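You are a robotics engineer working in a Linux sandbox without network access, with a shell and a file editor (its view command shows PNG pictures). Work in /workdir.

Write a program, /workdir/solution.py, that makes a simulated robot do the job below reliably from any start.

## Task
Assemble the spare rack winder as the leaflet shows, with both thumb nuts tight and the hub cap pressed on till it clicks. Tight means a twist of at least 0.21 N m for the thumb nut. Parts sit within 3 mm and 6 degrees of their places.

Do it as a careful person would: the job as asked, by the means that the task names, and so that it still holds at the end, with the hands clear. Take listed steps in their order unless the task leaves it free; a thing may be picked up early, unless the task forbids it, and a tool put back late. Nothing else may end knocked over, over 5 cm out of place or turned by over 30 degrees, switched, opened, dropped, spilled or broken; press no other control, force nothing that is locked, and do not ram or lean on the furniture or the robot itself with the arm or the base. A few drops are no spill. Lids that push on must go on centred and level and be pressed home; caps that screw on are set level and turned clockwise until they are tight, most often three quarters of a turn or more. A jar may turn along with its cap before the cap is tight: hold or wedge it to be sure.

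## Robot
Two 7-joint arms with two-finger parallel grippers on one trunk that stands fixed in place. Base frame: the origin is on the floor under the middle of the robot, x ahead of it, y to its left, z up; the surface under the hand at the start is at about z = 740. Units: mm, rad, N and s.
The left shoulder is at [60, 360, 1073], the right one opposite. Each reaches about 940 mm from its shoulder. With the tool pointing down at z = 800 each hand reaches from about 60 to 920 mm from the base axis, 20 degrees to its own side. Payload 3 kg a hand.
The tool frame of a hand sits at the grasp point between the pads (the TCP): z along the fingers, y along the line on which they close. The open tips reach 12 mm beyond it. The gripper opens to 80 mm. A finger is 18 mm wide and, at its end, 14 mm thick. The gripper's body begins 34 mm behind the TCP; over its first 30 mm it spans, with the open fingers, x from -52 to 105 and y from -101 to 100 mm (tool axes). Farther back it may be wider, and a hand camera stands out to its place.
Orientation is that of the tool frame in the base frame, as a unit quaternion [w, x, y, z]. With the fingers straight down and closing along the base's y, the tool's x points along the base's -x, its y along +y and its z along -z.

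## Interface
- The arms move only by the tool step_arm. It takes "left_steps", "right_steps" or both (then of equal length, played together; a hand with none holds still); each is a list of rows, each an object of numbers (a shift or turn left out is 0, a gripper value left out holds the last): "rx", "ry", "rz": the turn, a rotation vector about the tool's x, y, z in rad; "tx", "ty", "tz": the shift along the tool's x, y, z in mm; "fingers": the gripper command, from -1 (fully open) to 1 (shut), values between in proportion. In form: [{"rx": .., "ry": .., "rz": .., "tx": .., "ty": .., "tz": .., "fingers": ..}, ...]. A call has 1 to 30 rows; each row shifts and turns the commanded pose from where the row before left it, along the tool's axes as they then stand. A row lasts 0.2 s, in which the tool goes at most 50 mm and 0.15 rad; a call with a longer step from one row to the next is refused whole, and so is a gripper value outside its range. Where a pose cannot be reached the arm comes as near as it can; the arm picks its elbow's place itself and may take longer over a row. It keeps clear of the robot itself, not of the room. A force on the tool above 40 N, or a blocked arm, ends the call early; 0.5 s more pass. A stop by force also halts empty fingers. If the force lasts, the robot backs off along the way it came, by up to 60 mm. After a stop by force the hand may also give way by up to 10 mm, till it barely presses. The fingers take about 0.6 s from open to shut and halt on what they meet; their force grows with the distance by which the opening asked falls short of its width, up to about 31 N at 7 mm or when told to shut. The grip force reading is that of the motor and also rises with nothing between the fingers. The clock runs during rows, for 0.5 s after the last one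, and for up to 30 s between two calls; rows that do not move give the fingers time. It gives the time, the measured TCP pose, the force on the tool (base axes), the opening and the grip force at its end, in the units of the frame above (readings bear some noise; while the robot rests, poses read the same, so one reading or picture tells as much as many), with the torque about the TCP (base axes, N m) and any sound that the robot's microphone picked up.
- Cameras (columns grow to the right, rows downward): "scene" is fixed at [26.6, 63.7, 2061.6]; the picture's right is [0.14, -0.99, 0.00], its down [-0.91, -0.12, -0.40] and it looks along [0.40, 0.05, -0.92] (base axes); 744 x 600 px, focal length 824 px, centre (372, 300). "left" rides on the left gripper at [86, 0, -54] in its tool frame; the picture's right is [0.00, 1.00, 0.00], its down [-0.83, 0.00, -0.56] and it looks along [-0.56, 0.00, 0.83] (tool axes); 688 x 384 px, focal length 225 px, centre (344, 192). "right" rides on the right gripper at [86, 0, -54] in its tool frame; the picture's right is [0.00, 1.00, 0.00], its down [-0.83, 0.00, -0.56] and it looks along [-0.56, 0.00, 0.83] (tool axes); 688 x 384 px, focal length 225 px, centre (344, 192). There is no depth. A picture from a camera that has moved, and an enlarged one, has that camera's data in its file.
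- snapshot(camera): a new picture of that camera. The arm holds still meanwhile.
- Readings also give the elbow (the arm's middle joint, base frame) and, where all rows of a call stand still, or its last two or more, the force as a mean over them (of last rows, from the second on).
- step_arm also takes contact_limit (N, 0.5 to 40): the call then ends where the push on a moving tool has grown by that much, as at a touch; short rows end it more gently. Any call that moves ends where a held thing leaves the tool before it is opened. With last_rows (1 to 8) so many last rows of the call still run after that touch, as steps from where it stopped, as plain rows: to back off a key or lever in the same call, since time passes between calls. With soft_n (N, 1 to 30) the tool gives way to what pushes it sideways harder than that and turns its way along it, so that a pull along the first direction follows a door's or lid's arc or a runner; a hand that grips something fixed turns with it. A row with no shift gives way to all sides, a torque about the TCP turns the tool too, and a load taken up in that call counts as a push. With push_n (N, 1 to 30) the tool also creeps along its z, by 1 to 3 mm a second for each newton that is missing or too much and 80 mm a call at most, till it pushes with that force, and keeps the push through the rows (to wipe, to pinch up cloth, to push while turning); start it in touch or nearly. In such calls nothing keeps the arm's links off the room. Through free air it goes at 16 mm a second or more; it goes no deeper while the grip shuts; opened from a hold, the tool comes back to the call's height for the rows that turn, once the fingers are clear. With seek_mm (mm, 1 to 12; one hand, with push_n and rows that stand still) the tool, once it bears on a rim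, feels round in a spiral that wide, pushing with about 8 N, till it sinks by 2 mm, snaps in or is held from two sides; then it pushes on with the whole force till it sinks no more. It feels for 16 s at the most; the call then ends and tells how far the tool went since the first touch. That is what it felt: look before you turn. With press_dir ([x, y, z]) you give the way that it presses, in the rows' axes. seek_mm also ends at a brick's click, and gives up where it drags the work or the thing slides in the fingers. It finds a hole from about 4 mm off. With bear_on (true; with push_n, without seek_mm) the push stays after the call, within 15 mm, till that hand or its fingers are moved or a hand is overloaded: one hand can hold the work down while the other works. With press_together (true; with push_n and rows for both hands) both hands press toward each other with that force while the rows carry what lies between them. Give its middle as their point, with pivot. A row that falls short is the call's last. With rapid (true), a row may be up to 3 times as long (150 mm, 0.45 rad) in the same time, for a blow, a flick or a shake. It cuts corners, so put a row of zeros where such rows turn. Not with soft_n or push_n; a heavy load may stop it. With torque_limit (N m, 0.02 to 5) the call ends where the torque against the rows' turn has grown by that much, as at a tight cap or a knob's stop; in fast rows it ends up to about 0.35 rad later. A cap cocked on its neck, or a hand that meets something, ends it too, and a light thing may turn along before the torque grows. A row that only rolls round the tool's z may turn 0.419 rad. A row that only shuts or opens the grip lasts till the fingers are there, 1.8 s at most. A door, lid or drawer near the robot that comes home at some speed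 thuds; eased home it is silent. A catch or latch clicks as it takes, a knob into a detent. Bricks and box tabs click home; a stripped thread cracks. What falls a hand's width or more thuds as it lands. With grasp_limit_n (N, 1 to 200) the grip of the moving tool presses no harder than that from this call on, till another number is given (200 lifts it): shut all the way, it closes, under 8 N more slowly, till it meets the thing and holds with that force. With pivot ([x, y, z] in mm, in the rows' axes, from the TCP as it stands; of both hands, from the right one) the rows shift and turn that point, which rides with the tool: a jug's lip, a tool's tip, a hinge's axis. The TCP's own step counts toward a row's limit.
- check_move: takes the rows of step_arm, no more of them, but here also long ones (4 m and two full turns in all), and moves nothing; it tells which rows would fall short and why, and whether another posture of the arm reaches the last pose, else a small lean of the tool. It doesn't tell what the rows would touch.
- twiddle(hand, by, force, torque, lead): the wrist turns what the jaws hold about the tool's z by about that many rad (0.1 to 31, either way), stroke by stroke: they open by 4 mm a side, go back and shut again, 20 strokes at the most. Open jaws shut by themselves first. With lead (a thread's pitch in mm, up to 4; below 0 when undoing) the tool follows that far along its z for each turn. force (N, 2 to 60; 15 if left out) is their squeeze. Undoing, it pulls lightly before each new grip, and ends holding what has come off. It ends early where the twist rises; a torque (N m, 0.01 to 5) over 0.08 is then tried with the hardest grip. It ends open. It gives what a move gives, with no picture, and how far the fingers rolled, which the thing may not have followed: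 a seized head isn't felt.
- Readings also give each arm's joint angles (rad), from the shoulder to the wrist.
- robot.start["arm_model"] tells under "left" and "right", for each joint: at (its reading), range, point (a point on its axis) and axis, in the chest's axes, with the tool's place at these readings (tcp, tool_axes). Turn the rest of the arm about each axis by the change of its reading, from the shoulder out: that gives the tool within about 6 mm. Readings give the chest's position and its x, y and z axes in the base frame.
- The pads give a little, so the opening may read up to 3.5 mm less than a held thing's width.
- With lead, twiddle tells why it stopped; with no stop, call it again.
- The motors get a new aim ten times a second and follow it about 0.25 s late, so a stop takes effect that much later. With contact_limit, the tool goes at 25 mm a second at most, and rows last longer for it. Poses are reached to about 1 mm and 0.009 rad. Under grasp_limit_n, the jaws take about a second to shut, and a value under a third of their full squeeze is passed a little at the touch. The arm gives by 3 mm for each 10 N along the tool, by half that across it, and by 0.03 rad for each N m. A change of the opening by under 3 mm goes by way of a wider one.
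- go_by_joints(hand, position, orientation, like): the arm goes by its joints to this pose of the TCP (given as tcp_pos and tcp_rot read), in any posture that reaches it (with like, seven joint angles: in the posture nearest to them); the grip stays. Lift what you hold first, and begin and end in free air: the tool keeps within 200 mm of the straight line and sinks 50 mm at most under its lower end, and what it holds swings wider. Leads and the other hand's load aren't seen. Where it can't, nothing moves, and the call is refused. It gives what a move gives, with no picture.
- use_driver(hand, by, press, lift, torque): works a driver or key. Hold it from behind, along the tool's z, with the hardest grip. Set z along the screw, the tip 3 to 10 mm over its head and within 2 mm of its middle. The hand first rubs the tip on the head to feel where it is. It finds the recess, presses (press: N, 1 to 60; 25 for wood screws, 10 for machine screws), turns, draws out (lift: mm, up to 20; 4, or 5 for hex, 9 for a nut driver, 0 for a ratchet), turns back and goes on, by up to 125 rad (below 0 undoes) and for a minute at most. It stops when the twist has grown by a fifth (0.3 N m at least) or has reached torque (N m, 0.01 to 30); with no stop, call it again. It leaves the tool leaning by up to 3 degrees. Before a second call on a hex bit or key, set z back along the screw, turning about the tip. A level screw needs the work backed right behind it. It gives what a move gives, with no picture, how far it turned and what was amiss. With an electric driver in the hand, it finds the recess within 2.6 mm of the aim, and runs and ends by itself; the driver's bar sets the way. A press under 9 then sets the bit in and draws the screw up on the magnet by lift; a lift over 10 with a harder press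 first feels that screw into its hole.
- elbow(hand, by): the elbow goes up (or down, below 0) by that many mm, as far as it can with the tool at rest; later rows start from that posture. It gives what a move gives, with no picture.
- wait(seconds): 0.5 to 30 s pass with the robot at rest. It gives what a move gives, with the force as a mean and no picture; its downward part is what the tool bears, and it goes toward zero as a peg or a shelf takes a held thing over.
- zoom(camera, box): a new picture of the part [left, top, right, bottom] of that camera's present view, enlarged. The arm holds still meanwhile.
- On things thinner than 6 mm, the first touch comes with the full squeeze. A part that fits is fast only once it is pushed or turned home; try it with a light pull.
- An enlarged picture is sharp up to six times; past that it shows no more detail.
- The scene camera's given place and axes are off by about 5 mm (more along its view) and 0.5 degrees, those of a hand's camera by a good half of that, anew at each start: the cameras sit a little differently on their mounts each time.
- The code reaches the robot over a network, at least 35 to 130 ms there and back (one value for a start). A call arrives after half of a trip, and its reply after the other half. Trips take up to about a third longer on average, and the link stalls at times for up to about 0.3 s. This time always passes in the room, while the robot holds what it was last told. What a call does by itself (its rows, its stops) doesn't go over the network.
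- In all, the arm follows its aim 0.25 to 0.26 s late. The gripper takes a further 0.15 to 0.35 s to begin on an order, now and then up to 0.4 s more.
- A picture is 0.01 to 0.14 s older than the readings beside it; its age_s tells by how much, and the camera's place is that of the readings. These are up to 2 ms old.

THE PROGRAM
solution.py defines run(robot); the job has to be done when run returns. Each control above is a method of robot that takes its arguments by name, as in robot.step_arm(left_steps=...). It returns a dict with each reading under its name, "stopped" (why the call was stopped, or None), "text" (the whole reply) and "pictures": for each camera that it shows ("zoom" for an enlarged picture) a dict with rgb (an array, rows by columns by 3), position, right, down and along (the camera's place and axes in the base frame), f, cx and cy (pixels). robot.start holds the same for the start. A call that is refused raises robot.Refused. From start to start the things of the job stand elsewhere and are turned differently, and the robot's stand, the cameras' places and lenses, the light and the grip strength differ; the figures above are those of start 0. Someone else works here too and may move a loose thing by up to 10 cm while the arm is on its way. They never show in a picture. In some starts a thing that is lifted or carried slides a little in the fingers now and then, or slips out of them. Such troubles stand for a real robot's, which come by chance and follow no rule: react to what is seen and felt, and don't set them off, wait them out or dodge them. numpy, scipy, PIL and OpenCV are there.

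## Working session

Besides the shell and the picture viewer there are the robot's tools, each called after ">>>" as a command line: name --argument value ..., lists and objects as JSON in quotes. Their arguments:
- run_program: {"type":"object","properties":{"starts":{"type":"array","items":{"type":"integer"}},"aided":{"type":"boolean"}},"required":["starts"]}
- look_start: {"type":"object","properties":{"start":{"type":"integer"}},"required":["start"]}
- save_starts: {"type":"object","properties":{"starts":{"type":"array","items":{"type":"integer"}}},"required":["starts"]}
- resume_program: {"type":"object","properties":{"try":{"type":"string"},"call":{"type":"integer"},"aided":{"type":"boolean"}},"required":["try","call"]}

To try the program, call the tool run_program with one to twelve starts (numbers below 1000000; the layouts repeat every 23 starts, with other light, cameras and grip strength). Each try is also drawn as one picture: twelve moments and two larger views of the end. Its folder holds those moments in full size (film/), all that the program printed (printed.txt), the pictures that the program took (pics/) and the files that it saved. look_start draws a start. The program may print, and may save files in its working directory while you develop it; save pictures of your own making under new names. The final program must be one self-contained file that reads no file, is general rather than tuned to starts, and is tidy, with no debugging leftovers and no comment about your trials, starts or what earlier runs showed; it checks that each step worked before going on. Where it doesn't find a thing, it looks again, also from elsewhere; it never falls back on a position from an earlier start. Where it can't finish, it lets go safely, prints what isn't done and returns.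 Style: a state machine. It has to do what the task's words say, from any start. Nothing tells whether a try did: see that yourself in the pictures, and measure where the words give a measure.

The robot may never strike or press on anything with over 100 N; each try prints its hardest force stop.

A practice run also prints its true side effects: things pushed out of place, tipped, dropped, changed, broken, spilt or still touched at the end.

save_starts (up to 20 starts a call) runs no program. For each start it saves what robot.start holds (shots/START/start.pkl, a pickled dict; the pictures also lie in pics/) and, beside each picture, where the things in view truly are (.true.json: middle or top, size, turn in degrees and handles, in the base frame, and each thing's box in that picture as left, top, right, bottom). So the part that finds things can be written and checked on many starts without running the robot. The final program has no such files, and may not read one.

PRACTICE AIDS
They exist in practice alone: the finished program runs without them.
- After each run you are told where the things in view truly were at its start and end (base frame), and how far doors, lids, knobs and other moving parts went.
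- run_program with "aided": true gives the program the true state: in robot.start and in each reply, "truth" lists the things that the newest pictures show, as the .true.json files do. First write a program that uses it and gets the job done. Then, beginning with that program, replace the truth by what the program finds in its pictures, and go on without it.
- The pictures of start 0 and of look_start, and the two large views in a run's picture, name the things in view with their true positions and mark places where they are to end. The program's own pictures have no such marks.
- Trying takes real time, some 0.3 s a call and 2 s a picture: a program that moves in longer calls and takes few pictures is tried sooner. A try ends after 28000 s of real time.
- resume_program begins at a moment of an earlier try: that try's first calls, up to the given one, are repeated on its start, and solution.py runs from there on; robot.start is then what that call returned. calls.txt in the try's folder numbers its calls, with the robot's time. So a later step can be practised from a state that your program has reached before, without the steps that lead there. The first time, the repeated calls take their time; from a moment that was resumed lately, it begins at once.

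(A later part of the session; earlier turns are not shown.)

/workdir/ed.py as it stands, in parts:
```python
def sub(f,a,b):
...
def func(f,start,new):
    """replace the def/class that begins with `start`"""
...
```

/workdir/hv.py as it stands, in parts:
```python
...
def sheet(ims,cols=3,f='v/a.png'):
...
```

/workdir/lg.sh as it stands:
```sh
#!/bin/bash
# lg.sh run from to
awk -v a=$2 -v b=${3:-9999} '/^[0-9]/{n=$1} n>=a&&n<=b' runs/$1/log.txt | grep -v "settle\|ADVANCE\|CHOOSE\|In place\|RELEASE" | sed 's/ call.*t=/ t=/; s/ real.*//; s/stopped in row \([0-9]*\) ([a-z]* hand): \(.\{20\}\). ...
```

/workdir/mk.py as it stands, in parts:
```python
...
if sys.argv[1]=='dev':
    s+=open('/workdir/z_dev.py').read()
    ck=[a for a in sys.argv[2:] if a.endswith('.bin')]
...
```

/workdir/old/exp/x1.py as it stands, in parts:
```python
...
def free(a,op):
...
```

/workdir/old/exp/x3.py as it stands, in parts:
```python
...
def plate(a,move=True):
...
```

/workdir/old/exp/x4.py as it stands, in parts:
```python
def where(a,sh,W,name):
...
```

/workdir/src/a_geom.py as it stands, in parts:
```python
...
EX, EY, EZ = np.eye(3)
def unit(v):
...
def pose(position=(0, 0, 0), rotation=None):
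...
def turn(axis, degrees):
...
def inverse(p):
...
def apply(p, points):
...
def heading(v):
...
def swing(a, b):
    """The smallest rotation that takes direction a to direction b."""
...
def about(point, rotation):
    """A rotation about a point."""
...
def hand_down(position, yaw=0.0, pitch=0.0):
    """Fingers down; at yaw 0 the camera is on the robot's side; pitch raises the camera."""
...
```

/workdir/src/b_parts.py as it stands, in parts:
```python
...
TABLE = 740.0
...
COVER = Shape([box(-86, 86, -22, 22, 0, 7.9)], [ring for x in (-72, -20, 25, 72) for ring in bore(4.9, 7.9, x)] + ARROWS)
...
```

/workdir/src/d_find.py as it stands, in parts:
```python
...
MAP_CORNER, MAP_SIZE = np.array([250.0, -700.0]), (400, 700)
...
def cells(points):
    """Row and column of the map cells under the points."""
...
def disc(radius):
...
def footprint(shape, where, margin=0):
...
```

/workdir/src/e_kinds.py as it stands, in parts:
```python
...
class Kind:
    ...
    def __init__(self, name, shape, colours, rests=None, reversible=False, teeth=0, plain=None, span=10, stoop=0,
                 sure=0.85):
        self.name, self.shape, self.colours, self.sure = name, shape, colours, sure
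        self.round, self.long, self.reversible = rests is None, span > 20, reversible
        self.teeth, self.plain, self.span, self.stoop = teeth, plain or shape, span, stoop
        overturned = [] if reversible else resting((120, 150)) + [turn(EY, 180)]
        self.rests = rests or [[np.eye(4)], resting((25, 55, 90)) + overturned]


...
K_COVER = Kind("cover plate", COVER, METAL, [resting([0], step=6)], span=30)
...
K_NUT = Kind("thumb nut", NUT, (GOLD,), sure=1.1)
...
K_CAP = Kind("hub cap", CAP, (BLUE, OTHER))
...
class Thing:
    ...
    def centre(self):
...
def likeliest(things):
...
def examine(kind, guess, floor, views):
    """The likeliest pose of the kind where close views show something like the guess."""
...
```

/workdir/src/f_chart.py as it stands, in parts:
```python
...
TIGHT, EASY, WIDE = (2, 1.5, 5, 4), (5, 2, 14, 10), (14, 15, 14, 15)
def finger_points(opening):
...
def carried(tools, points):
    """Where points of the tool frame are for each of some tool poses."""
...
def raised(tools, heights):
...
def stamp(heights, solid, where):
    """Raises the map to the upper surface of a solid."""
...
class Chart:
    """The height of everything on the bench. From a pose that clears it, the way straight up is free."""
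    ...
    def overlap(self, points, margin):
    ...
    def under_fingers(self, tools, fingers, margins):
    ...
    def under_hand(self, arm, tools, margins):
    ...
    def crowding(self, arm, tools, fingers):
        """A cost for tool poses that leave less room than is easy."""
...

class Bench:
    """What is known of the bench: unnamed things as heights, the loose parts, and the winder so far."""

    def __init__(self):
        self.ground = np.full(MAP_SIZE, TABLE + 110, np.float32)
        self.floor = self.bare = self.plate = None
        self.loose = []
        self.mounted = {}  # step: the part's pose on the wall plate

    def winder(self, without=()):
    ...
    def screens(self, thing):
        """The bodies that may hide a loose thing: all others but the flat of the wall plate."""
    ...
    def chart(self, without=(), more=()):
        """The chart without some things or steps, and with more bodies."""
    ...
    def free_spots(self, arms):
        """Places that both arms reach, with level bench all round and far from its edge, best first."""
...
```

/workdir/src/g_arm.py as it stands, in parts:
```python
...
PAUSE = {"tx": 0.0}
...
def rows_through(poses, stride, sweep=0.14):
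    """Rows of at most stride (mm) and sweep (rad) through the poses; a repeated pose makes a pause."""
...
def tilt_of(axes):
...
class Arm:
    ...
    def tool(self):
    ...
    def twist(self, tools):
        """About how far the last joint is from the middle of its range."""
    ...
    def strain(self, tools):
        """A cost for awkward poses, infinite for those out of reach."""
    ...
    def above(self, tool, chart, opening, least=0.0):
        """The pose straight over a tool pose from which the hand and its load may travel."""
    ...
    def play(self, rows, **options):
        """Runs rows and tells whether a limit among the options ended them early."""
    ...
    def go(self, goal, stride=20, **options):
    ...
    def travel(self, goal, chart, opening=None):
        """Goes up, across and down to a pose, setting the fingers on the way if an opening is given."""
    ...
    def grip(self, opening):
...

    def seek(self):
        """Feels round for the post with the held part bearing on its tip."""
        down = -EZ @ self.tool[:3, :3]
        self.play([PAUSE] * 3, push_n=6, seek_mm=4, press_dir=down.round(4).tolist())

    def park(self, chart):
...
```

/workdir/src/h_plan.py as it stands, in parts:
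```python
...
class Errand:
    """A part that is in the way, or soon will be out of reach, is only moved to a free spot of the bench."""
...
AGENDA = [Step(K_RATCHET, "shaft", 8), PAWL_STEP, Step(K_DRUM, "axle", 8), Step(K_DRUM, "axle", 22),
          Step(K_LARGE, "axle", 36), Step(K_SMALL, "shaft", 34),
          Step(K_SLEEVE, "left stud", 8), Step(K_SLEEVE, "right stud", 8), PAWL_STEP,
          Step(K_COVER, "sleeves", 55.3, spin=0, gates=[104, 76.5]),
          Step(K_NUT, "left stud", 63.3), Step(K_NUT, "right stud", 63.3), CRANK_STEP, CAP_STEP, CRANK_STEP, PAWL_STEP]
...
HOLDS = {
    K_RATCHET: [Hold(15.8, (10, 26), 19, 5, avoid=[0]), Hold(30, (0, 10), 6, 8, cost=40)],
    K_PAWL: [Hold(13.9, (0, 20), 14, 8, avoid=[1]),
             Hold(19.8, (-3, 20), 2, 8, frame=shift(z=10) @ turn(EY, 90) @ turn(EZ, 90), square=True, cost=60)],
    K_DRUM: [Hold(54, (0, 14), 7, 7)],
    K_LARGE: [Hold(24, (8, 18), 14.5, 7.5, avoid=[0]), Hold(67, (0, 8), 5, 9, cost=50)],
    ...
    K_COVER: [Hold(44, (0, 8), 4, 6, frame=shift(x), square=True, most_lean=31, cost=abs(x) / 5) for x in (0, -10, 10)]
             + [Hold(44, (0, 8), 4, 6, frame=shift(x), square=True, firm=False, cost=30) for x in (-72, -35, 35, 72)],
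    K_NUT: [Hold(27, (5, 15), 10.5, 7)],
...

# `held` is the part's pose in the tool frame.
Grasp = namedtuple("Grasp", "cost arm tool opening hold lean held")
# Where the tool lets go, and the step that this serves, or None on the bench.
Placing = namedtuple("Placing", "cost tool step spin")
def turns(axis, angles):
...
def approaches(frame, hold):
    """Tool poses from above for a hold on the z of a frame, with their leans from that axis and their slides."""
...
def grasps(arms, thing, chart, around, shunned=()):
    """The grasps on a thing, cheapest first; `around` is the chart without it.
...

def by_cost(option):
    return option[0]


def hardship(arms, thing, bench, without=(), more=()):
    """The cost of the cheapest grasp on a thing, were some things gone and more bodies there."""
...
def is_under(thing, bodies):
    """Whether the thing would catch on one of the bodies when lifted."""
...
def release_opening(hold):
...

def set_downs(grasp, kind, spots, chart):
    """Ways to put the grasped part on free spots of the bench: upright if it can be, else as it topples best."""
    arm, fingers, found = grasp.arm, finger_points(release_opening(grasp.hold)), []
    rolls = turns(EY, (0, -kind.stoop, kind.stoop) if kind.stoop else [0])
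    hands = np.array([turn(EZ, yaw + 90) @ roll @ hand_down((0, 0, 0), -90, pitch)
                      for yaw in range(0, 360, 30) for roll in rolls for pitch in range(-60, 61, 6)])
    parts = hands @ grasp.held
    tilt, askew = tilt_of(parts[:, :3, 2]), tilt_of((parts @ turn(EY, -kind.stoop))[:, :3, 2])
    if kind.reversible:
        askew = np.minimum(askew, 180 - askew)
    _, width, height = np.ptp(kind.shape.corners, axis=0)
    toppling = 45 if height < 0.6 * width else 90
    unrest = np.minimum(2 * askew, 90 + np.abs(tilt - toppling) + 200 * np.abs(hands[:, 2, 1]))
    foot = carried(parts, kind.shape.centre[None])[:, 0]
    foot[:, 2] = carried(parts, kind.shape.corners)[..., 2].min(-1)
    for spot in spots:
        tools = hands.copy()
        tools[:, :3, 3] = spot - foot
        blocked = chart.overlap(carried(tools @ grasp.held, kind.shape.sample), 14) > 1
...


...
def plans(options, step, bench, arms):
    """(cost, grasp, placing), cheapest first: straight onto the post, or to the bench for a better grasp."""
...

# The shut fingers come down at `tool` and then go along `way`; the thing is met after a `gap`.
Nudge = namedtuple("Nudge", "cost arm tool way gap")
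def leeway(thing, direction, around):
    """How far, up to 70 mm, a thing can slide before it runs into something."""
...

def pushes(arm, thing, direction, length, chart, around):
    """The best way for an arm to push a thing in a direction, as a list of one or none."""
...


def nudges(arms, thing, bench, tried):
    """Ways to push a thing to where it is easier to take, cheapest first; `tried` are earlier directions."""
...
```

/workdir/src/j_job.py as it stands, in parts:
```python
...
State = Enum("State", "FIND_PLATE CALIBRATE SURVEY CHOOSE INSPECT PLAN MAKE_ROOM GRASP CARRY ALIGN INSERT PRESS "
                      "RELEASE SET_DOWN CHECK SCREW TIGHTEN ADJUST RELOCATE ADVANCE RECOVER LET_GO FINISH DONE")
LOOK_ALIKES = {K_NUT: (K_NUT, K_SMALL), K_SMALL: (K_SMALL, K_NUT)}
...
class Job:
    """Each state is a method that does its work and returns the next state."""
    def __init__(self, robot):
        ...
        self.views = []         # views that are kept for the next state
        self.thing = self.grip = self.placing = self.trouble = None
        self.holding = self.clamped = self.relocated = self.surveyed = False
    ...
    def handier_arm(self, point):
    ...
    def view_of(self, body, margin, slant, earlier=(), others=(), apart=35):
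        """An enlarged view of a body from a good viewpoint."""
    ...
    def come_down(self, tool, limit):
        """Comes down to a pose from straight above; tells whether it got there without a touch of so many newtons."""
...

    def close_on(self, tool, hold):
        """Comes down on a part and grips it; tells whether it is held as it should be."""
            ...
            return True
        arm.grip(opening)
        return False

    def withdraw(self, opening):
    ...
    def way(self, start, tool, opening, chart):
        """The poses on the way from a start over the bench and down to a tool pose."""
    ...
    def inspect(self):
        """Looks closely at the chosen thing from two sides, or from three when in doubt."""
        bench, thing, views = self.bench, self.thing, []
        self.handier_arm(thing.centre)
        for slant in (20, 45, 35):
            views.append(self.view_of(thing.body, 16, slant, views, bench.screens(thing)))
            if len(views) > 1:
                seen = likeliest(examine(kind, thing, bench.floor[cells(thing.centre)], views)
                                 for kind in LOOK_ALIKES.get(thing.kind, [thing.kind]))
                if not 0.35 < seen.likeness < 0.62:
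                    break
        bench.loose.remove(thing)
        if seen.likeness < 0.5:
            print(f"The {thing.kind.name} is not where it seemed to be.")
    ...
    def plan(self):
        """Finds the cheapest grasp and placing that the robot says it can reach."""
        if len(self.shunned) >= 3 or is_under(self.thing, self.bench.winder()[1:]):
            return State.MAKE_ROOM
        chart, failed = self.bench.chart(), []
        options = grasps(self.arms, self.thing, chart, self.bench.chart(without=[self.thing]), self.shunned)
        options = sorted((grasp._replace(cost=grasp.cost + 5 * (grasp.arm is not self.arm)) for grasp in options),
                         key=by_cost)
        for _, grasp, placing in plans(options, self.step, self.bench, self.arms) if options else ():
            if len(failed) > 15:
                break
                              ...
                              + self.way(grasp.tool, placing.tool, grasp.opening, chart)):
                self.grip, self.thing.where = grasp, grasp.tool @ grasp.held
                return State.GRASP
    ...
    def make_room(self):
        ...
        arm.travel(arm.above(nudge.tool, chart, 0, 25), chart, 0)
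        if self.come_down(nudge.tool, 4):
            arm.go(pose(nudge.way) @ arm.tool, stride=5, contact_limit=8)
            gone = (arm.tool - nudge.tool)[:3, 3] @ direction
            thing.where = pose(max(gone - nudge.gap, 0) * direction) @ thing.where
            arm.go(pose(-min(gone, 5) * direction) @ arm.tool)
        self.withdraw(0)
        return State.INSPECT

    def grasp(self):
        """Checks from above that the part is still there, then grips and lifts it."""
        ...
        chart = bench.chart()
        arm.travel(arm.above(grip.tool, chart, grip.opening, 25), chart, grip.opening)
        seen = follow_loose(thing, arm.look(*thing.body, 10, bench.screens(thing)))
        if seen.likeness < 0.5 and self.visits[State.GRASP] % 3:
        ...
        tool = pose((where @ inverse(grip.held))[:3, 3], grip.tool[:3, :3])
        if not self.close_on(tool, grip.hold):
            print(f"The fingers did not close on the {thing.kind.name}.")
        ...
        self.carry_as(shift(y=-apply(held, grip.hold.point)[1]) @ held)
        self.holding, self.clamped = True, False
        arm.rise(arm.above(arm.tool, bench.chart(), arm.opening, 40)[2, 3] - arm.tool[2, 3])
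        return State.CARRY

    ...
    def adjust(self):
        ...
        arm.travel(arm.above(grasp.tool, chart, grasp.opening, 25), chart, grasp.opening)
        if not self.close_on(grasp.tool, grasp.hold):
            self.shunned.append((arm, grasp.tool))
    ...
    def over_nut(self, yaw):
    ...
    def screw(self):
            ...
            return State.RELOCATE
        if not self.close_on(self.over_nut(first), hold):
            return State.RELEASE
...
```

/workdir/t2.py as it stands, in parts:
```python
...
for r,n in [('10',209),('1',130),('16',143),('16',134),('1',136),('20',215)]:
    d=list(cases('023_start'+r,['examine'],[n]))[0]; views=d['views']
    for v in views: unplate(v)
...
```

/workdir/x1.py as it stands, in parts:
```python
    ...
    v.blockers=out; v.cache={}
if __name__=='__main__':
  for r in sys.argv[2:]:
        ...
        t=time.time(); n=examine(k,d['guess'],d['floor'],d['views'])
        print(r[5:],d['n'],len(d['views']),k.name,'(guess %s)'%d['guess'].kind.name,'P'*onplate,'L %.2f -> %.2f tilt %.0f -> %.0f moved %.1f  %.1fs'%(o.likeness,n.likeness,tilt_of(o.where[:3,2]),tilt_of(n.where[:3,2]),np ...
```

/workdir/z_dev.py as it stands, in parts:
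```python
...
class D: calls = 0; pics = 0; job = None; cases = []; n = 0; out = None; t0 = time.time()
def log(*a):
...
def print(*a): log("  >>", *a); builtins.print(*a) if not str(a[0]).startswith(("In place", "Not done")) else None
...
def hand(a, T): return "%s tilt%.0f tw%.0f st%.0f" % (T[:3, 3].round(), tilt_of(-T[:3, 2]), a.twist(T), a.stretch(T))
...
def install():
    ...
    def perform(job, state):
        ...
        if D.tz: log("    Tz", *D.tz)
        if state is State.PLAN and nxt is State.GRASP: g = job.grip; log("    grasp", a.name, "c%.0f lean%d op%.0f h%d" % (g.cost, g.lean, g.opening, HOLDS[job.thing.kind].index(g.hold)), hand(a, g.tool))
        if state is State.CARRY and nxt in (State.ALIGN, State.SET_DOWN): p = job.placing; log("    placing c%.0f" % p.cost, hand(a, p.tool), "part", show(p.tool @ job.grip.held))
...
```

```bash
cd /workdir && export OMP_NUM_THREADS=1 && cat > e.py <<'EOF'
from ed import *
func('h','def set_downs(','''
def toppled(kind, part):
    """Where a part comes to lie when it tips upright over its lowest corner."""
    corners = apply(part, kind.shape.corners)
    return about(corners[corners[:, 2].argmin()], swing(part[:3, 2], EZ)) @ part


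def set_downs(grasp, kind, spots, chart):
    """Ways to put the grasped part on free spots of the bench: upright if it can be, else on its side.

    A flat part is rather leant so far that it tips upright.
    """
    arm, fingers, found = grasp.arm, finger_points(release_opening(grasp.hold)), []
    rolls = turns(EY, (0, -kind.stoop, kind.stoop) if kind.stoop else [0])
    hands = np.array([turn(EZ, yaw + 90) @ roll @ hand_down((0, 0, 0), -90, pitch)
                      for yaw in range(0, 360, 30) for roll in rolls for pitch in range(-60, 61, 6)])
    parts = hands @ grasp.held
    tilt, askew = tilt_of(parts[:, :3, 2]), tilt_of((parts @ turn(EY, -kind.stoop))[:, :3, 2])
    if kind.reversible:
        askew = np.minimum(askew, 180 - askew)
    unrest = np.minimum(2 * askew, 90 + np.abs(tilt - (45 if kind.flat else 90)) + 200 * np.abs(hands[:, 2, 1]))
    rests = np.array([toppled(kind, part) if kind.flat and 30 < lean < 88 else part for part, lean in zip(parts, tilt)])
    if kind.flat:
        unrest += 60 * (tilt >= 88)
    foot = carried(rests, kind.shape.centre[None])[:, 0]
    foot[:, 2] = carried(parts, kind.shape.corners)[..., 2].min(-1)
    for spot in spots:
        tools = hands.copy()
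        tools[:, :3, 3] = spot - foot
        blocked = chart.overlap(carried(rests, kind.shape.sample) + (spot - foot)[:, None], 14) > 1
        lift = np.maximum(chart.lift(arm, tools, fingers, TIGHT), 0) + 100 * blocked
        tools = raised(tools, lift)
        cost = unrest + 5 * lift + arm.strain(tools) + chart.crowding(arm, tools, fingers)
        cost += 0.03 * np.abs(arm.twist(tools) - arm.twist(grasp.tool))
        found += [Placing(cost[k], tools[k], None, 0) for k in np.flatnonzero((cost < np.inf) & (lift < 15))]
    return found
''')
sub('e','''        self.round, self.long, self.reversible = rests is None, span > 20, reversible
''','''        _, width, height = np.ptp(shape.corners, axis=0)
        self.round, self.long, self.reversible = rests is None, span > 20, reversible
        self.flat = height < 0.6 * width and not reversible
''')
EOF
python e.py; cat > p4.py <<'EOF'
from x1 import *
def showplan(job,k=3):
    b=job.bench; t=time.time(); opt=grasps(job.arms,job.thing,b.chart(),b.chart([job.thing])); kind=job.thing.kind
    print('  ',kind.name,job.thing.centre,'tilt %.0f'%tilt_of(job.thing.where[:3,2]),len(opt),'%.1fs'%(time.time()-t),b.free_spots(job.arms)[:1])
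    for c,g,p in itertools.islice(plans(opt,job.step,b,job.arms),k) if opt else ():
        print('     c%.0f g%.0f h%d lean %d %s tilt %.0f | p%.0f %s hand tilt %.0f z %.0f part tilt %.0f  %.1fs'%(c,g.cost,HOLDS[kind].index(g.hold),g.lean,g.arm.name,tilt_of(-g.tool[:3,2]),p.cost,p.step,tilt_of(-p.tool[:3,2]),p.tool[2,3],tilt_of((p.tool@g.held)[:3,2]),time.time()-t))
if __name__=='__main__':
  for r,n in [('1',113),('1',122),('1',140),('16',132),('16',150),('16',155),('3',81),('3',105),('11',125)]:
    job,st=ck('023_start'+r,n); print(r,n,st)
    if job.thing.kind is K_COVER: job.thing.where=job.thing.where@about(COVER.centre,turn(EX,180))
    showplan(job,2)
EOF
python p4.py
```

```text
1 113 State.PLAN
   cover plate [666.82 -34.23 752.44] tilt 170 0 0.9s [array([431.,   1., 740.])]
1 122 State.PLAN
   cover plate [685.72 -11.22 750.08] tilt 173 0 0.9s [array([431.,   1., 740.])]
1 140 State.PLAN
   cover plate [ 665.79 -100.02  749.57] tilt 180 0 0.6s [array([431.,   1., 740.])]
16 132 State.PLAN
   cover plate [688.76  -2.66 747.89] tilt 169 0 0.5s [array([431.,  21., 740.])]
16 150 State.PLAN
   cover plate [692.03 -20.59 743.66] tilt 180 0 0.5s [array([411.,   1., 740.])]
16 155 State.PLAN
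   cover plate [692.02 -20.98 743.98] tilt 180 0 0.6s [array([411.,   1., 740.])]
3 81 State.PLAN
   large gear [696.28 185.   750.58] tilt 180 648 5.1s [array([431.,  81., 740.])]
     c427 g155 h1 lean -138 left tilt 42 | p191 None hand tilt 54 z 790 part tilt 84  9.2s
     c428 g155 h1 lean -138 left tilt 42 | p192 None hand tilt 54 z 790 part tilt 84  9.2s
3 105 State.PLAN
   large gear [679.87 170.53 750.19] tilt 180 660 4.8s [array([431.,  81., 740.])]
     c392 g171 h1 lean 144 left tilt 36 | p141 None hand tilt 60 z 780 part tilt 84  9.0s
     c393 g171 h1 lean 144 left tilt 36 | p142 None hand tilt 60 z 780 part tilt 84  9.0s
11 125 State.PLAN
   thumb nut [661.4  180.36 756.05] tilt 180 132 2.5s [array([431.,  21., 740.])]
     c418 g123 h0 lean 144 left tilt 36 | p214 None hand tilt 42 z 761 part tilt 102  4.3s
     c418 g123 h0 lean 144 left tilt 36 | p215 None hand tilt 48 z 759 part tilt 96  4.3s
```

```bash
cd /workdir && export OMP_NUM_THREADS=1 && ./lg.sh 023_start1 139 150; cat > t.py <<'EOF'
from p4 import *
for r,n in [('1',140),('16',150),('16',132)]:
    job,st=ck('023_start'+r,n); b=job.bench; th=job.thing; th.where=th.where@about(COVER.centre,turn(EX,180))
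    chart,around=b.chart(),b.chart([th]); print(r,n,b.plate[:3,3],apply(inverse(b.plate),th.centre),heading((inverse(b.plate)@th.where)[:3,0]))
    for hold in HOLDS[K_COVER][3:]:
        tools,leans,slides=approaches(th.where@hold.frame,hold); arm=job.arms[1]; f=finger_points(53)
        k=(slides==0)&(arm.strain(tools)<np.inf)
        print(hold.point,len(tools),leans[k][::2]); print('   ',around.under_fingers(tools[k],f,TIGHT)[::2].round(),chart.under_hand(arm,tools[k],TIGHT)[::2].round())
EOF
python t.py
```

```text
139 INSPECT [cover plate on the sleeves] t=1198
 examine p551 cover plate [ 665.8 -100.3 745.6] t[0.4 3.7] y-96.2 off 9.6 L1.01
140 PLAN [cover plate on the sleeves] t=1203
 grasp right c6 lean0 op60 h2 [ 665. -110. 756.] tilt0 tw16 st576
141 GRASP [cover plate on the sleeves] t=1203
 loose p554 [0.2 1.1] L0.57
142 CARRY [cover plate on the sleeves] t=1218
 held p559 d [ 1.6 -0.1 0. ] r [0.1 3.6 0.2] L0.84 op43.6
 placing c10 [618. 11. 818.] tilt4 tw12 st576 part [618.4 19.3 808.5] t[ 0. -0.] y-90.3
143 ALIGN [cover plate on the sleeves] t=1222
 held p562 d [-0. -0.1 -0. ] r [ 0.3 -0.1 0.1] L0.80 op43.6
 plate p563 moved [-5.4 -0.2] yaw -90.68 m0.13
144 RELOCATE [cover plate on the sleeves] t=1222
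 plate p566 moved [-12.3 -0.8] yaw -96.16 m0.64
 plate p566 moved [0. 0.] yaw -96.17 m0.76
145 CARRY [cover plate on the sleeves] t=1230
 held p569 d [-0.2 -0. 0. ] r [ 0.1 0. -0.1] L0.81 op43.6
 placing c10 [605. 10. 818.] tilt4 tw6 st565 part [606.1 18.5 808.5] t[ 0. -0.] y-96.2
146 ALIGN [cover plate on the sleeves] t=1236
 held p572 d [ 0.1 0. -0. ] r [ 0.1 -0. 0. ] L0.80 op43.6
 plate p573 moved [-0.1 -0.2] yaw -96.09 m0.81
147 INSERT [cover plate on the sleeves] t=1239
 at [-0.1 0.9 81.2] t[-0.1 -0.1] y0.1 F [-0.3 0.1 -1.6]
148 ALIGN [cover plate on the sleeves] t=1241
 held p576 d [-0. 0. 0.1] r [-0.3 0.3 -0. ] L0.84 op43.6
 plate p577 moved [ 0.2 -0.2] yaw -96.20 m0.72
149 INSERT [cover plate on the sleeves] t=1244
 at [-0.4 -0.4 68.4] t[-0.4 0.2] y0.4 F [-0.1 0.6 -0.7]
1 140 [618.42  19.3  740.  ] [119.09  47.94   9.57] -5.933963682597331
[-72.   0.   4.] 272 [-174. -162. -150.  132.  144.  156.  168.  180.]
    [61. 67. 69. 55. 47. 35.  8. 19.] [61. 63. 64. 51. 50. 42. 55. 58.]
[-35.   0.   4.] 272 [-174. -162. -150. -138.  138.  150.  162.  174.]
    [43. 51. 52. 50. 41. 10. 41. 43.] [32. 55. 69. 80. 30. 10. 27. 30.]
[35.  0.  4.] 272 [-174. -162. -150. -138.  132.  144.  156.  168.  180. -132.]
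    [ 6.  7.  6.  5. 12. 11. 10.  9.  7. 12.] [-21. -16.  10.  40.  66.  47.  26.   5. -23.  16.]
[72.  0.  4.] 272 [-174. -162. -150. -138.  132.  144.  156.  168.  180. -144. -132.]
    [ 8.  9. 11. 11. 12. 11. 10.  9.  7. 11. 12.] [-21. -16.  -2.  12.  36.  16.  -5. -12. -19.  31.  45.]
16 150 [617.59  20.39 740.  ] [41.28 74.27  3.66] -0.9384889495877039
[-72.   0.   4.] 272 [-174.  132.  144.  156.  168.  180.]
    [48. 50. 49. 51. 50. 48.] [26. 91. 80. 65. 33. 26.]
[-35.   0.   4.] 272 [-174. -162.  138.  150.  162.  174.]
    [24. 30. 16. 16. 14. 19.] [63. 43. 75. 74. 69. 67.]
[35.  0.  4.] 272 [-174. -162. -150.  132.  144.  156.  168.  180. -132.]
    [13. 14. 16. 17. 16. 15. 14. 12. 17.] [37. 61. 75. 42. 24. 33. 36. 37. 20.]
[72.  0.  4.] 272 [-174. -162. -150. -138.  132.  144.  156.  168.  180. -144. -132.]
    [13. 14. 12. 10.  9.  8. 10. 10. 12.  8.  9.] [31. 44. 52. 60. 61. 40. 19. -1. 15.  6. 20.]
16 132 [617.59  20.39 740.  ] [23.34 71.07  7.89] -1.1309241073094602
[-72.   0.   4.] 272 [132. 144. 156. 168.]
    [29. 26. 16. 13.] [63. 46. 19. 11.]
[-35.   0.   4.] 272 [132. 144. 156. 168. 180.]
    [41. 40. 39. 38. 37.] [74. 66. 58. 44. 31.]
[35.  0.  4.] 272 [-174. -162.  138.  150.  162.  174.]
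    [ 8. 10. 12. 11. 10.  8.] [48. 55. 30. 25. 23. 22.]
[72.  0.  4.] 272 [-174. -162. -150.  138.  150.  162.  174.]
    [ 8. 10. 11. 12. 11. 10.  8.] [22. 26. 41. 40. 20. -7. 17.]
```

```bash
cd /workdir && export OMP_NUM_THREADS=1 && W=140 ./lg.sh 023_start16 131 158 | grep -v "^ *plate\|found"; cat > t.py <<'EOF'
from p4 import *
ims=[]
for r,n in [('1',140),('16',150),('16',155)]:
    job,st=ck('023_start'+r,n); b=job.bench; th=job.thing; th.where=th.where@about(COVER.centre,turn(EX,180))
    chart,around=b.chart(),b.chart([th]); r0,c0=cells(th.centre)
    H=np.clip((around.heights[r0-90:r0+70,c0-110:c0+110]-740)*8,0,255).astype(np.uint8); im=cv2.applyColorMap(H,cv2.COLORMAP_JET)[...,::-1].copy()
    im[footprint(*th.body)[r0-90:r0+70,c0-110:c0+110]]//=2; ims.append(cv2.resize(im[::-1,::-1],None,fx=2.7,fy=2.7,interpolation=cv2.INTER_NEAREST))
    print(r,n,[leeway(th,d,around) for d in turns(EZ, range(0, 360, 30))[:, :3, 0]])
    t=time.time(); N=nudges(job.arms,th,b,[]); print('%.1fs'%(time.time()-t))
    for x in N[:5]: print('   c%.0f'%x.cost,x.arm.name,x.tool[:3,3].round(),'tilt %.0f'%tilt_of(-x.tool[:3,2]),x.way.round())
sheet(ims,3)
EOF
python t.py
```

```text
131 INSPECT [cover plate on the sleeves] t=1027
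 examine p520 cover plate [688. -2.6 744. ] t[10.8 -0.3] y-90.9 off 0.7 L1.08
132 PLAN [cover plate on the sleeves] t=1042
133 MAKE_ROOM [cover plate on the sleeves] t=1042
 >> The cover plate is pushed to where it can be gripped.
134 INSPECT [cover plate on the sleeves] t=1074
 examine p531 cover plate [679.9 17.9 746.1] t[12.3 0.4] y87.4 off 8.0 L0.66
135 PLAN [cover plate on the sleeves] t=1081
136 MAKE_ROOM [cover plate on the sleeves] t=1081
 >> The cover plate is pushed to where it can be gripped.
 stop: r6 the force on the too [703.5 59. 763.8] [-0.8 -0.4 0.8]
137 INSPECT [cover plate on the sleeves] t=1114
 examine p544 cover plate [676.4 -3. 745.4] t[16. -0.1] y-90.2 off 10.2 L0.97
138 PLAN [cover plate on the sleeves] t=1119
139 MAKE_ROOM [cover plate on the sleeves] t=1119
 >> The cover plate is pushed to where it can be gripped.
140 INSPECT [cover plate on the sleeves] t=1154
 examine p560 cover plate [687.7 21.6 747.5] t[7.6 4.2] y90.5 off 13.6 L0.66
141 PLAN [cover plate on the sleeves] t=1167
142 MAKE_ROOM [cover plate on the sleeves] t=1167
 >> The cover plate is pushed to where it can be gripped.
143 INSPECT [cover plate on the sleeves] t=1197
 examine p572 cover plate [732.9 -46.3 764.2] t[-8.6 -1.4] y89.1 off 20.7 L0.11
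 >> The cover plate is not where it seemed to be.
144 SURVEY [cover plate on the sleeves] t=1210
146 INSPECT [cover plate on the sleeves] t=1251
 examine p601 cover plate [692. -1. 740.] t[ 0.7 -0.1] y-91.3 off 0.6 L1.14
147 PLAN [cover plate on the sleeves] t=1268
148 MAKE_ROOM [cover plate on the sleeves] t=1268
 >> The cover plate is pushed to where it can be gripped.
149 INSPECT [cover plate on the sleeves] t=1287
 examine p611 cover plate [692. -20.6 739.7] t[0.4 0.2] y-90.7 off 1.1 L0.87
150 PLAN [cover plate on the sleeves] t=1292
151 MAKE_ROOM [cover plate on the sleeves] t=1292
 >> make_room: there is no way to take the cover plate
152 RECOVER [cover plate on the sleeves] t=1292
154 INSPECT [cover plate on the sleeves] t=1308
 examine p619 cover plate [692. -21. 740.] t[-0.1 0. ] y-90.8 off 0.5 L1.06
155 PLAN [cover plate on the sleeves] t=1316
156 MAKE_ROOM [cover plate on the sleeves] t=1316
 >> make_room: there is no way to take the cover plate
157 RECOVER [cover plate on the sleeves] t=1316
1 140 [np.int64(45), np.int64(60), np.int64(70), np.int64(65), np.int64(30), np.int64(20), np.int64(20), np.int64(25), np.int64(50), np.int64(45), np.int64(45), np.int64(45)]
12.2s
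   c137 right [ 703. -121.  761.] tilt 0 [-21.  12.   0.]
   c142 right [718. -10. 761.] tilt 0 [-27. -47.   0.]
   c147 left [719.  -8. 761.] tilt 0 [-27. -47.   0.]
   c152 left [ 701. -120.  763.] tilt 16 [-21.  12.   0.]
   c213 right [631. -80. 764.] tilt 16 [ 42. -25.   0.]
16 150 [np.int64(70), np.int64(70), np.int64(50), np.int64(60), np.int64(0), np.int64(0), np.int64(0), np.int64(0), np.int64(0), np.int64(10), np.int64(10), np.int64(20)]
3.9s
16 155 [np.int64(70), np.int64(70), np.int64(50), np.int64(65), np.int64(0), np.int64(0), np.int64(0), np.int64(0), np.int64(0), np.int64(10), np.int64(10), np.int64(20)]
3.9s
```

View /workdir/v/a.png

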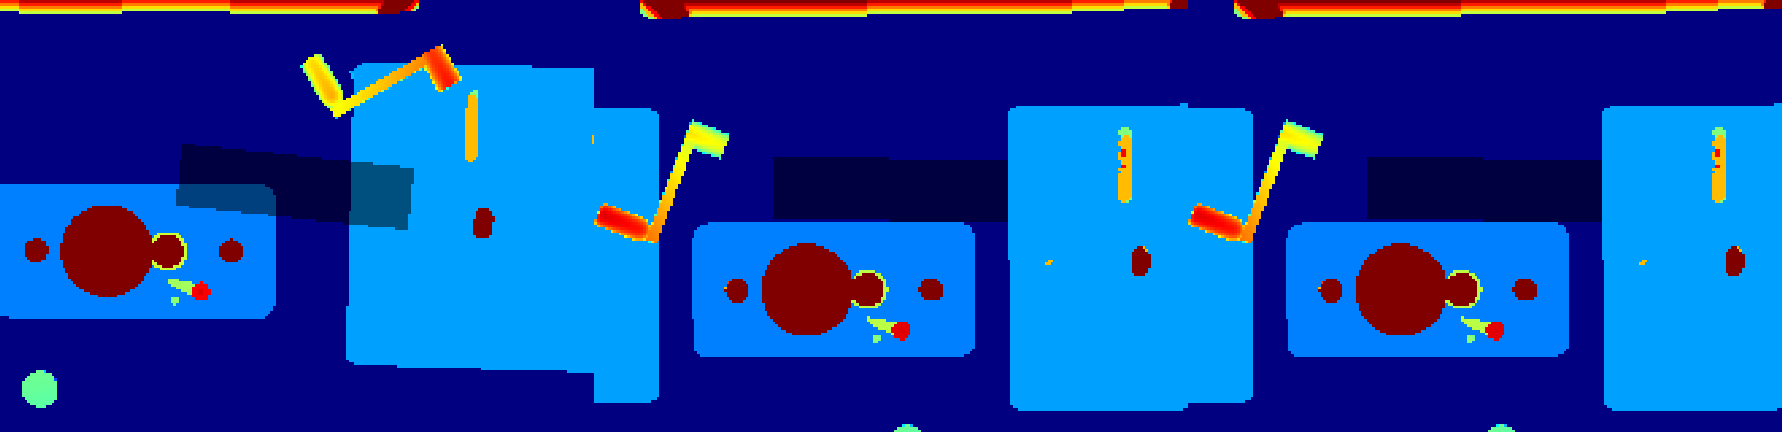

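```bash
cd /workdir && export OMP_NUM_THREADS=1 && cat > e.py <<'EOF'
from ed import *
sub('e','height < 0.6 * width and not reversible','height < 0.6 * width')
sub('h','for x in (-72, -35, 35, 72)],','for x in range(-72, 73, 18)],')
sub('h','''    unrest = np.minimum(2 * askew, 90 + np.abs(tilt - (45 if kind.flat else 90)) + 200 * np.abs(hands[:, 2, 1]))
    rests = np.array([toppled(kind, part) if kind.flat and 30 < lean < 88 else part for part, lean in zip(parts, tilt)])
    if kind.flat:
        unrest += 60 * (tilt >= 88)
''','''    aside = np.abs(tilt - 90)
    if kind.flat:
        aside = np.where(tilt < (86 if kind.long else 103), np.abs(tilt - 45), 110 + 2 * (180 - tilt))
    unrest = np.minimum(2 * askew, 90 + aside + 200 * np.abs(hands[:, 2, 1]))
    rests = np.array([toppled(kind, part) if kind.flat and 30 < lean < 86 else part for part, lean in zip(parts, tilt)])
''')
sub('h','''# The shut fingers come down at `tool` and then go along `way`; the thing is met after a `gap`.''',
'''# The shut fingers come down at `tool` and go along `way`. They meet the thing after a `gap`, or with none, drag it.''')
func('h','def pushes(','''
def contacts(thing, direction, tips):
    """(cost, gap, tool positions) to push a thing from behind or drag it by its top, for hands with those tips."""
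    lowest = tips[..., 2].min(1)
    points = apply(thing.where, thing.kind.plain.points) - thing.centre
    lane = points[np.abs(points @ np.cross(EZ, direction)) < 14]
    bottom, top = lane[:, 2].min(), lane[:, 2].max()
    for height in np.arange(bottom + 3, top - 2.5, 4)[:6]:
        rear = (lane[lane[:, 2] > height - 1] @ direction).min()
        front = np.where(tips[..., 2] - lowest[:, None] <= top - height, tips @ direction, -np.inf).max(1)
        yield 0.5 * (height - bottom), 4, (rear - front - 4)[:, None] * direction + (height - lowest)[:, None] * EZ
    if thing.kind.flat and abs(thing.where[2, 2]) > 0.97:
        ends = np.array([points[points[:, 2] < low + 1].mean(0) for points, low in zip(tips, lowest)])
        for x in (0, -30, 30, -60, 60) if thing.kind.long else [0]:
            yield 20 + abs(x) / 2, 0, x * thing.where[:3, 0] + (top + 2) * EZ - ends


def pushes(arm, thing, direction, length, chart, around):
    """The best way for an arm to move a thing in a direction, as a list of one or none."""
    hands = np.array([swing(EZ, turn(EZ, side)[:3, :3] @ turn(EY, lean)[:3, 2]) @ hand_down((0, 0, 0), yaw)
                      for lean in (0, 16, 28, 40) for side in range(0, 360, 30 if lean else 360)
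                      for yaw in range(0, 360, 30)])
    hands = hands[arm.strain(pose(thing.centre) @ hands) < np.inf]
    fingers, found = finger_points(0), []
    for extra, gap, positions in contacts(thing, direction, carried(hands, fingers)) if len(hands) else ():
        tools = hands.copy()
        tools[:, :3, 3] = thing.centre + positions
        cost = extra + arm.strain(tools) + 30 * np.abs(tools[:, 2, 1])
        cost[chart.under_hand(arm, tools, TIGHT) > 0] = np.inf
        for gone in np.linspace(0, length + gap, 6):
            tools, cost = tools[cost < np.inf], cost[cost < np.inf]
            along = pose(gone * direction) @ tools
            cost += np.where(around.lift(arm, along, fingers, TIGHT) > 0, np.inf, 0.1 * arm.strain(along))
        found += [Nudge(c, arm, tool, (length + gap) * direction, gap) for c, tool in zip(cost, tools) if c < np.inf]
    return sorted(found, key=by_cost)[:1]
''')
sub('g','''    def seek(self):
        """Feels round for the post with the held part bearing on its tip."""
        down = -EZ @ self.tool[:3, :3]
        self.play([PAUSE] * 3, push_n=6, seek_mm=4, press_dir=down.round(4).tolist())
''','''    def bear_down(self, rows, **options):
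        """Runs rows while pressing lightly downward."""
        self.play([PAUSE] * 3 + rows, push_n=6, press_dir=(-EZ @ self.tool[:3, :3]).round(4).tolist(), **options)

    def seek(self):
        """Feels round for the post with the held part bearing on its tip."""
        self.bear_down([], seek_mm=4)

    def drag(self, way):
        self.bear_down([PAUSE] * 3 + rows_through([self.tool, pose(way) @ self.tool], 4))
''')
sub('j','''        if self.come_down(nudge.tool, 4):
            arm.go(pose(nudge.way) @ arm.tool, stride=5, contact_limit=8)
            gone = (arm.tool - nudge.tool)[:3, 3] @ direction
            thing.where = pose(max(gone - nudge.gap, 0) * direction) @ thing.where
            arm.go(pose(-min(gone, 5) * direction) @ arm.tool)
''','''        if self.come_down(nudge.tool, 4):
            if nudge.gap:
                arm.go(pose(nudge.way) @ arm.tool, stride=5, contact_limit=6)
            else:
                arm.drag(nudge.way)
            gone = (arm.tool - nudge.tool)[:3, 3] @ direction
            thing.where = pose(max(gone - nudge.gap, 0) * direction) @ thing.where
            arm.go(pose(-min(gone, nudge.gap) * direction) @ arm.tool)
''')
# overhangs
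sub('f','''class Bench:''','''class Cavern(Chart):
    """A chart that also knows the room under overhanging solids, from where the way up is not free."""

    def __init__(self, ground, bodies):
        super().__init__(ground, bodies)
        floor, depths = ground.copy(), np.full(MAP_SIZE, -2 * TABLE, np.float32)
        for shape, where in bodies:
            for solid in shape.solids:
                if apply(where, solid.corners)[:, 2].min() < TABLE + 25:
                    stamp(floor, solid, where)
                else:
                    stamp(depths, solid, np.diag([1, 1, -1, 1]) @ where)
        self.floors = {margin: cv2.dilate(floor, disc(margin)) for margin in self.grown}
        self.ceiling = -cv2.dilate(depths, disc(4)) - 3

    def overlap(self, points, margin):
        at, z = cells(points), points[..., 2]
        return (np.where(z < self.ceiling[at], self.floors[margin][at], self.grown[margin][at]) - z).max(-1)


class Bench:''')
sub('h','''# `held` is the part's pose in the tool frame.
Grasp = namedtuple("Grasp", "cost arm tool opening hold lean held")''','''# `held` is the part's pose in the tool frame. The hand comes down beside `tool` by `entry`, and slides in.
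Grasp = namedtuple("Grasp", "cost arm tool opening hold lean held entry", defaults=[np.zeros(3)])''')
sub('h','''def by_cost(option):''','''def sliding_grasps(arms, thing, bench, shunned):
    """Grasps under an overhang. The hand slides in and out on the level, square to the line on which it closes."""
    bodies, found = bench.bodies(without=[thing]), []
    chart, cavern = Chart(bench.ground, bodies), Cavern(bench.ground, bodies)
    for grasp in grasps(arms, thing, Cavern(bench.ground, bodies + [thing.body]), cavern, shunned)[:300]:
        fingers, load = finger_points(grasp.opening), apply(grasp.held, thing.kind.shape.sample)
        for side in (1, -1):
            entries = np.arange(0, 61, 5)[:, None] * side * unit(np.cross(grasp.tool[:3, 1], EZ))
            tools = np.array([pose(entry) @ grasp.tool for entry in entries])
            passable = np.logical_and.accumulate(cavern.lift(grasp.arm, tools, fingers, TIGHT) < 0.1)
            outside = (chart.lift(grasp.arm, tools, fingers, TIGHT) < 0.1) & (chart.overlap(carried(tools, load), 5) < 6)
            found += [grasp._replace(cost=grasp.cost + np.linalg.norm(entry), entry=entry)
                      for entry in entries[passable & outside][:1]]
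    return sorted(found, key=by_cost)


def by_cost(option):''')
sub('j','''        if len(self.shunned) >= 3 or is_under(self.thing, self.bench.winder()[1:]):
            return State.MAKE_ROOM
        chart, failed = self.bench.chart(), []
        options = grasps(self.arms, self.thing, chart, self.bench.chart(without=[self.thing]), self.shunned)
        options = sorted((grasp._replace(cost=grasp.cost + 5 * (grasp.arm is not self.arm)) for grasp in options),
                         key=by_cost)
        for _, grasp, placing in plans(options, self.step, self.bench, self.arms) if options else ():
''','''        bench, thing, options, failed = self.bench, self.thing, [], []
        if len(self.shunned) >= 3:
            return State.MAKE_ROOM
        chart = bench.chart()
        if not is_under(thing, bench.winder()[1:]):
            options = grasps(self.arms, thing, chart, bench.chart(without=[thing]), self.shunned)
        options = sorted((grasp._replace(cost=grasp.cost + 5 * (grasp.arm is not self.arm))
                          for grasp in options or sliding_grasps(self.arms, thing, bench, self.shunned)), key=by_cost)
        for _, grasp, placing in plans(options, self.step, bench, self.arms) if options else ():
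''')
sub('j','''                self.grip, self.thing.where = grasp, grasp.tool @ grasp.held''','''                self.grip, thing.where = grasp, grasp.tool @ grasp.held''')
func('j','    def close_on(','''
    def close_on(self, tool, grasp):
        """Comes down on a part, or beside it and slides in, and grips it; tells whether it is held as it should be."""
        arm, opening = self.arm, self.arm.opening
        self.clamped = True
        if not self.come_down(pose(grasp.entry) @ tool, 6):
            return False
        self.way_out = arm.tool if grasp.entry.any() else None
        if grasp.entry.any() and arm.go(pose(-grasp.entry) @ arm.tool, stride=4, contact_limit=5):
            return False
        arm.grip(0)
        if -5 < arm.opening - grasp.hold.width < 3:
            return True
        arm.grip(opening)
        return False

    def slide_out(self):
        """Goes back the way that the hand slid in, if it did."""
        way_out, self.way_out = self.way_out, None
        if way_out is not None:
            self.arm.go(raised(self.arm.tool, 1.5 * self.holding))
            self.arm.go(raised(way_out, 1.5 * self.holding), stride=4, contact_limit=10)
''')
sub('j','''            arm.grip(opening)
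        if self.clamped and''','''            arm.grip(opening)
        self.slide_out()
        if self.clamped and''')
sub('j','self.thing = self.grip = self.placing = self.trouble = None','self.thing = self.grip = self.placing = self.way_out = self.trouble = None')
sub('j','''        arm.travel(arm.above(grip.tool, chart, grip.opening, 25), chart, grip.opening)
        seen =''','''        arm.travel(arm.above(pose(grip.entry) @ grip.tool, chart, grip.opening, 25), chart, grip.opening)
        seen =''')
sub('j','self.close_on(tool, grip.hold)','self.close_on(tool, grip)')
sub('j','self.close_on(grasp.tool, grasp.hold)','self.close_on(grasp.tool, grasp)')
sub('j','self.close_on(self.over_nut(first), hold)','self.close_on(self.over_nut(first), self.grip)')
sub('j','''        self.holding, self.clamped = True, False
''','''        self.holding, self.clamped = True, False
        self.slide_out()
''')
EOF
python e.py; cat > p5.py <<'EOF'
from p4 import *
for r,n in [('0',186),('20',252),('20',317),('20',213),('1',219),('17',111),('5',81),('16',150)]:
    job,st=ck('023_start'+r,n); b=job.bench; th=job.thing; print(r,n,st,th.kind.name,apply(inverse(b.plate),th.centre),'tilt %.0f'%tilt_of(th.where[:3,2]),is_under(th,b.winder()[1:]),hardship(job.arms,th,b,[th]))
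    t=time.time(); S=sliding_grasps(job.arms,th,b,[]); print('  ',len(S),'%.1fs'%(time.time()-t))
    for g in S[:3]: print('    c%.0f'%g.cost,g.arm.name,'lean',g.lean,'op',g.opening,g.entry,hand(g.arm,g.tool))
    if not S:
        t=time.time(); N=nudges(job.arms,th,b,[]); print('   nudges %.1fs'%(time.time()-t))
        for x in N[:4]: print('   c%.0f'%x.cost,x.arm.name,x.tool[:3,3].round(),'tilt %.0f'%tilt_of(-x.tool[:3,2]),x.way.round(),x.gap)
EOF
python p5.py
```

```text
0 186 State.PLAN thumb nut [ 92.39 -30.    15.56] tilt 0 True 24.179593141877554
   163 3.1s
    c30 left lean 18.0 op 43 [-12.52  -8.27   0.  ] [587. -23. 765.] tilt18 tw-60 st555
    c35 left lean 30.0 op 43 [ -6.71 -13.42   0.  ] [587. -25. 765.] tilt30 tw-26 st602
    c38 left lean 18.0 op 43 [-12.52  -8.27   0.  ] [587. -23. 767.] tilt18 tw-60 st554
20 252 State.PLAN hub cap [ 95.67 -15.42  16.09] tilt 0 True 44.744234493214535
   56 2.3s
    c41 left lean 30.0 op 36.8 [-5.8  -8.15  0.  ] [ 604. -127.  764.] tilt30 tw-30 st672
    c42 left lean 30.0 op 36.8 [-5.8  -8.15  0.  ] [ 604. -127.  765.] tilt30 tw-30 st672
    c46 left lean 36.0 op 36.8 [-7.71 -6.37  0.  ] [ 602. -127.  764.] tilt36 tw-44 st647
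20 317 State.PLAN hub cap [ 95.58 -15.1   15.62] tilt 0 True 50.78382643868399
   52 1.7s
    c42 left lean 30.0 op 36.8 [-6.96 -7.18  0.  ] [ 603. -127.  764.] tilt30 tw-39 st656
    c42 left lean 30.0 op 36.8 [-6.96 -7.18  0.  ] [ 603. -127.  764.] tilt30 tw-39 st656
    c47 left lean 30.0 op 36.8 [-4.87 -8.74  0.  ] [ 604. -127.  764.] tilt30 tw-24 st683
20 213 State.PLAN crank handle [34.07 55.44 17.47] tilt 90 True 114.42811316025876
   1 2.2s
    c156 right lean 78.0 op 27.0 [20.32 14.56 -0.  ] [675. -12. 767.] tilt19 tw146 st679
1 219 State.PLAN crank handle [-8.54 58.05 14.45] tilt 73 False 89.60619123807379
   314 4.0s
    c89 left lean 78.0 op 36 [ 0.  0. -0.] [680.  58. 761.] tilt5 tw85 st622
    c89 left lean 78.0 op 36 [ 0.  0. -0.] [680.  58. 761.] tilt5 tw85 st622
    c90 left lean 84.0 op 36 [ 0.  0. -0.] [680.  58. 760.] tilt11 tw83 st640
17 111 State.CHOOSE thumb nut [-80.08  28.49  29.6 ] tilt 56 False 74.16108448447915
   82 1.3s
    c72 left lean -48.0 op 36.0 [ 0.  0. -0.] [749.  99. 778.] tilt14 tw75 st701
    c72 left lean -48.0 op 36.0 [ 0.  0. -0.] [749.  99. 778.] tilt14 tw75 st701
    c73 left lean -48.0 op 43 [ 0.  0. -0.] [753.  99. 780.] tilt14 tw75 st703
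5 81 State.PLAN small gear [55.6  13.87 18.53] tilt 90 False inf
   0 2.6s
   nudges 12.3s
   c282 right [664.  -4. 767.] tilt 16 [-21.  12.   0.] 4
   c284 left [664.  -4. 767.] tilt 16 [-21.  12.   0.] 4
   c294 right [670.  15. 772.] tilt 28 [-29.   0.   0.] 4
16 150 State.PLAN cover plate [41.28 74.27  3.66] tilt 0 False inf
   0 0.7s
   nudges 6.2s
   c336 left [692. -21. 762.] tilt 0 [ 0. 65.  0.] 0
   c336 right [692. -21. 762.] tilt 0 [ 0. 65.  0.] 0
   c341 right [692. -21. 762.] tilt 0 [20. 35.  0.] 0
   c342 left [692. -21. 762.] tilt 0 [20. 35.  0.] 0
```

```bash
cd /workdir && export OMP_NUM_THREADS=1 && cat > e.py <<'EOF'
from ed import *
sub('j','''        for slant in (20, 45, 35):
            views.append(self.view_of(thing.body, 16, slant, views, bench.screens(thing)))
            if len(views) > 1:
                seen = likeliest(examine(kind, thing, bench.floor[cells(thing.centre)], views)
                                 for kind in LOOK_ALIKES.get(thing.kind, [thing.kind]))
                if not 0.35 < seen.likeness < 0.62:
                    break
''','''        for slant in (20, 45, 35):
            views.append(self.view_of(guess.body, 30 if thing.kind.long else 16, slant, views, bench.screens(thing)))
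            if len(views) > 1:
                seen = likeliest(examine(kind, guess, bench.floor[cells(guess.centre)], views)
                                 for kind in LOOK_ALIKES.get(thing.kind, [thing.kind]))
                if not 0.35 < seen.likeness < 0.7:
                    break
                guess = seen if seen.likeness > 0.45 else thing
''')
sub('j','''        bench, thing, views = self.bench, self.thing, []
        self.handier_arm(thing.centre)''','''        bench, thing, guess, views = self.bench, self.thing, self.thing, []
        self.handier_arm(thing.centre)''')
sub('z_dev.py','''hand(a, g.tool))''','''hand(a, g.tool), g.entry if g.entry.any() else "")''')
EOF
python e.py; cat > hook_a.py <<'EOF'
D.cap = 3000; D.script = None; D.spot = None; D.lie = 0; D.dragged = 0
_free = Bench.free_spots
Bench.free_spots = lambda b, arms: [apply(b.plate, D.spot)] if D.spot is not None else _free(b, arms)
_near = Job.movable_near
Job.movable_near = lambda job, p: [t for t in _near(job, p) if np.abs(apply(inverse(job.bench.plate), t.centre)[:2] / (105, 50)).max() > 1]
_marks = by_its_marks
def by_its_marks(c, views):
    t = _marks(c, views)
    if D.lie: t.where = t.where @ about(COVER.centre, turn(EX, 180))
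    return t
_contacts = contacts
def contacts(*a): return [c for c in _contacts(*a) if c[1] == 0 or D.dragged != 1]
def _sd(grasp, kind, spots, chart, old=set_downs):
    if D.spot is None: return old(grasp, kind, spots, chart)
    class C:
        def __getattr__(s, k): return getattr(chart, k)
        def overlap(s, p, m): return chart.overlap(p, 2)
    return old(grasp, kind, spots, C())
set_downs = _sd
def hook(job, state):
    b = job.bench
    if D.script is None and state is State.CHOOSE and job.surveyed:
        rng = np.random.default_rng(int(abs(job.link.robot.start["left_tcp_pos"][0] * 10)))
        P = [(95, -16), (-96, 8), (50, 20), (-45, -20), (2, 24), (-90, -28), (60, 27), (-40, 12)]
        i, j = rng.choice(len(P), 2, replace=False)
        while np.linalg.norm(np.subtract(P[i], P[j])) < 60: j = rng.choice(len(P))
        nut = min([t for t in b.loose if t.kind is K_NUT], key=lambda t: tilt_of(t.where[:3, 2])); cap = [t for t in b.loose if t.kind is K_CAP][0]
        e = [Errand(nut), Errand(cap), Errand(nut), Errand(cap)]
        e[2].origin, e[3].origin = (apply(b.plate, P[k] + (15,)) for k in (i, j))
        D.script = {e[0]: P[i] + (8,), e[1]: P[j] + (8,)}; log("    SCRIPT", P[i], P[j])
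        job.agenda = e[:2] + AGENDA[6:8] + [AGENDA[9]] + e[2:]
    if D.script is None or not job.agenda: return
    D.spot = D.script.get(job.step)
    if job.step is AGENDA[9]:
        if state is State.PLAN and D.dragged == 0: D.dragged = 1; return State.MAKE_ROOM
        if state is State.INSPECT and D.dragged == 1: D.dragged = 2; D.lie = 1
        if state is State.SET_DOWN: D.lie = 0
D.hook = hook
EOF
python mk.py dev hook_a.py
```

```text
(no output)
```

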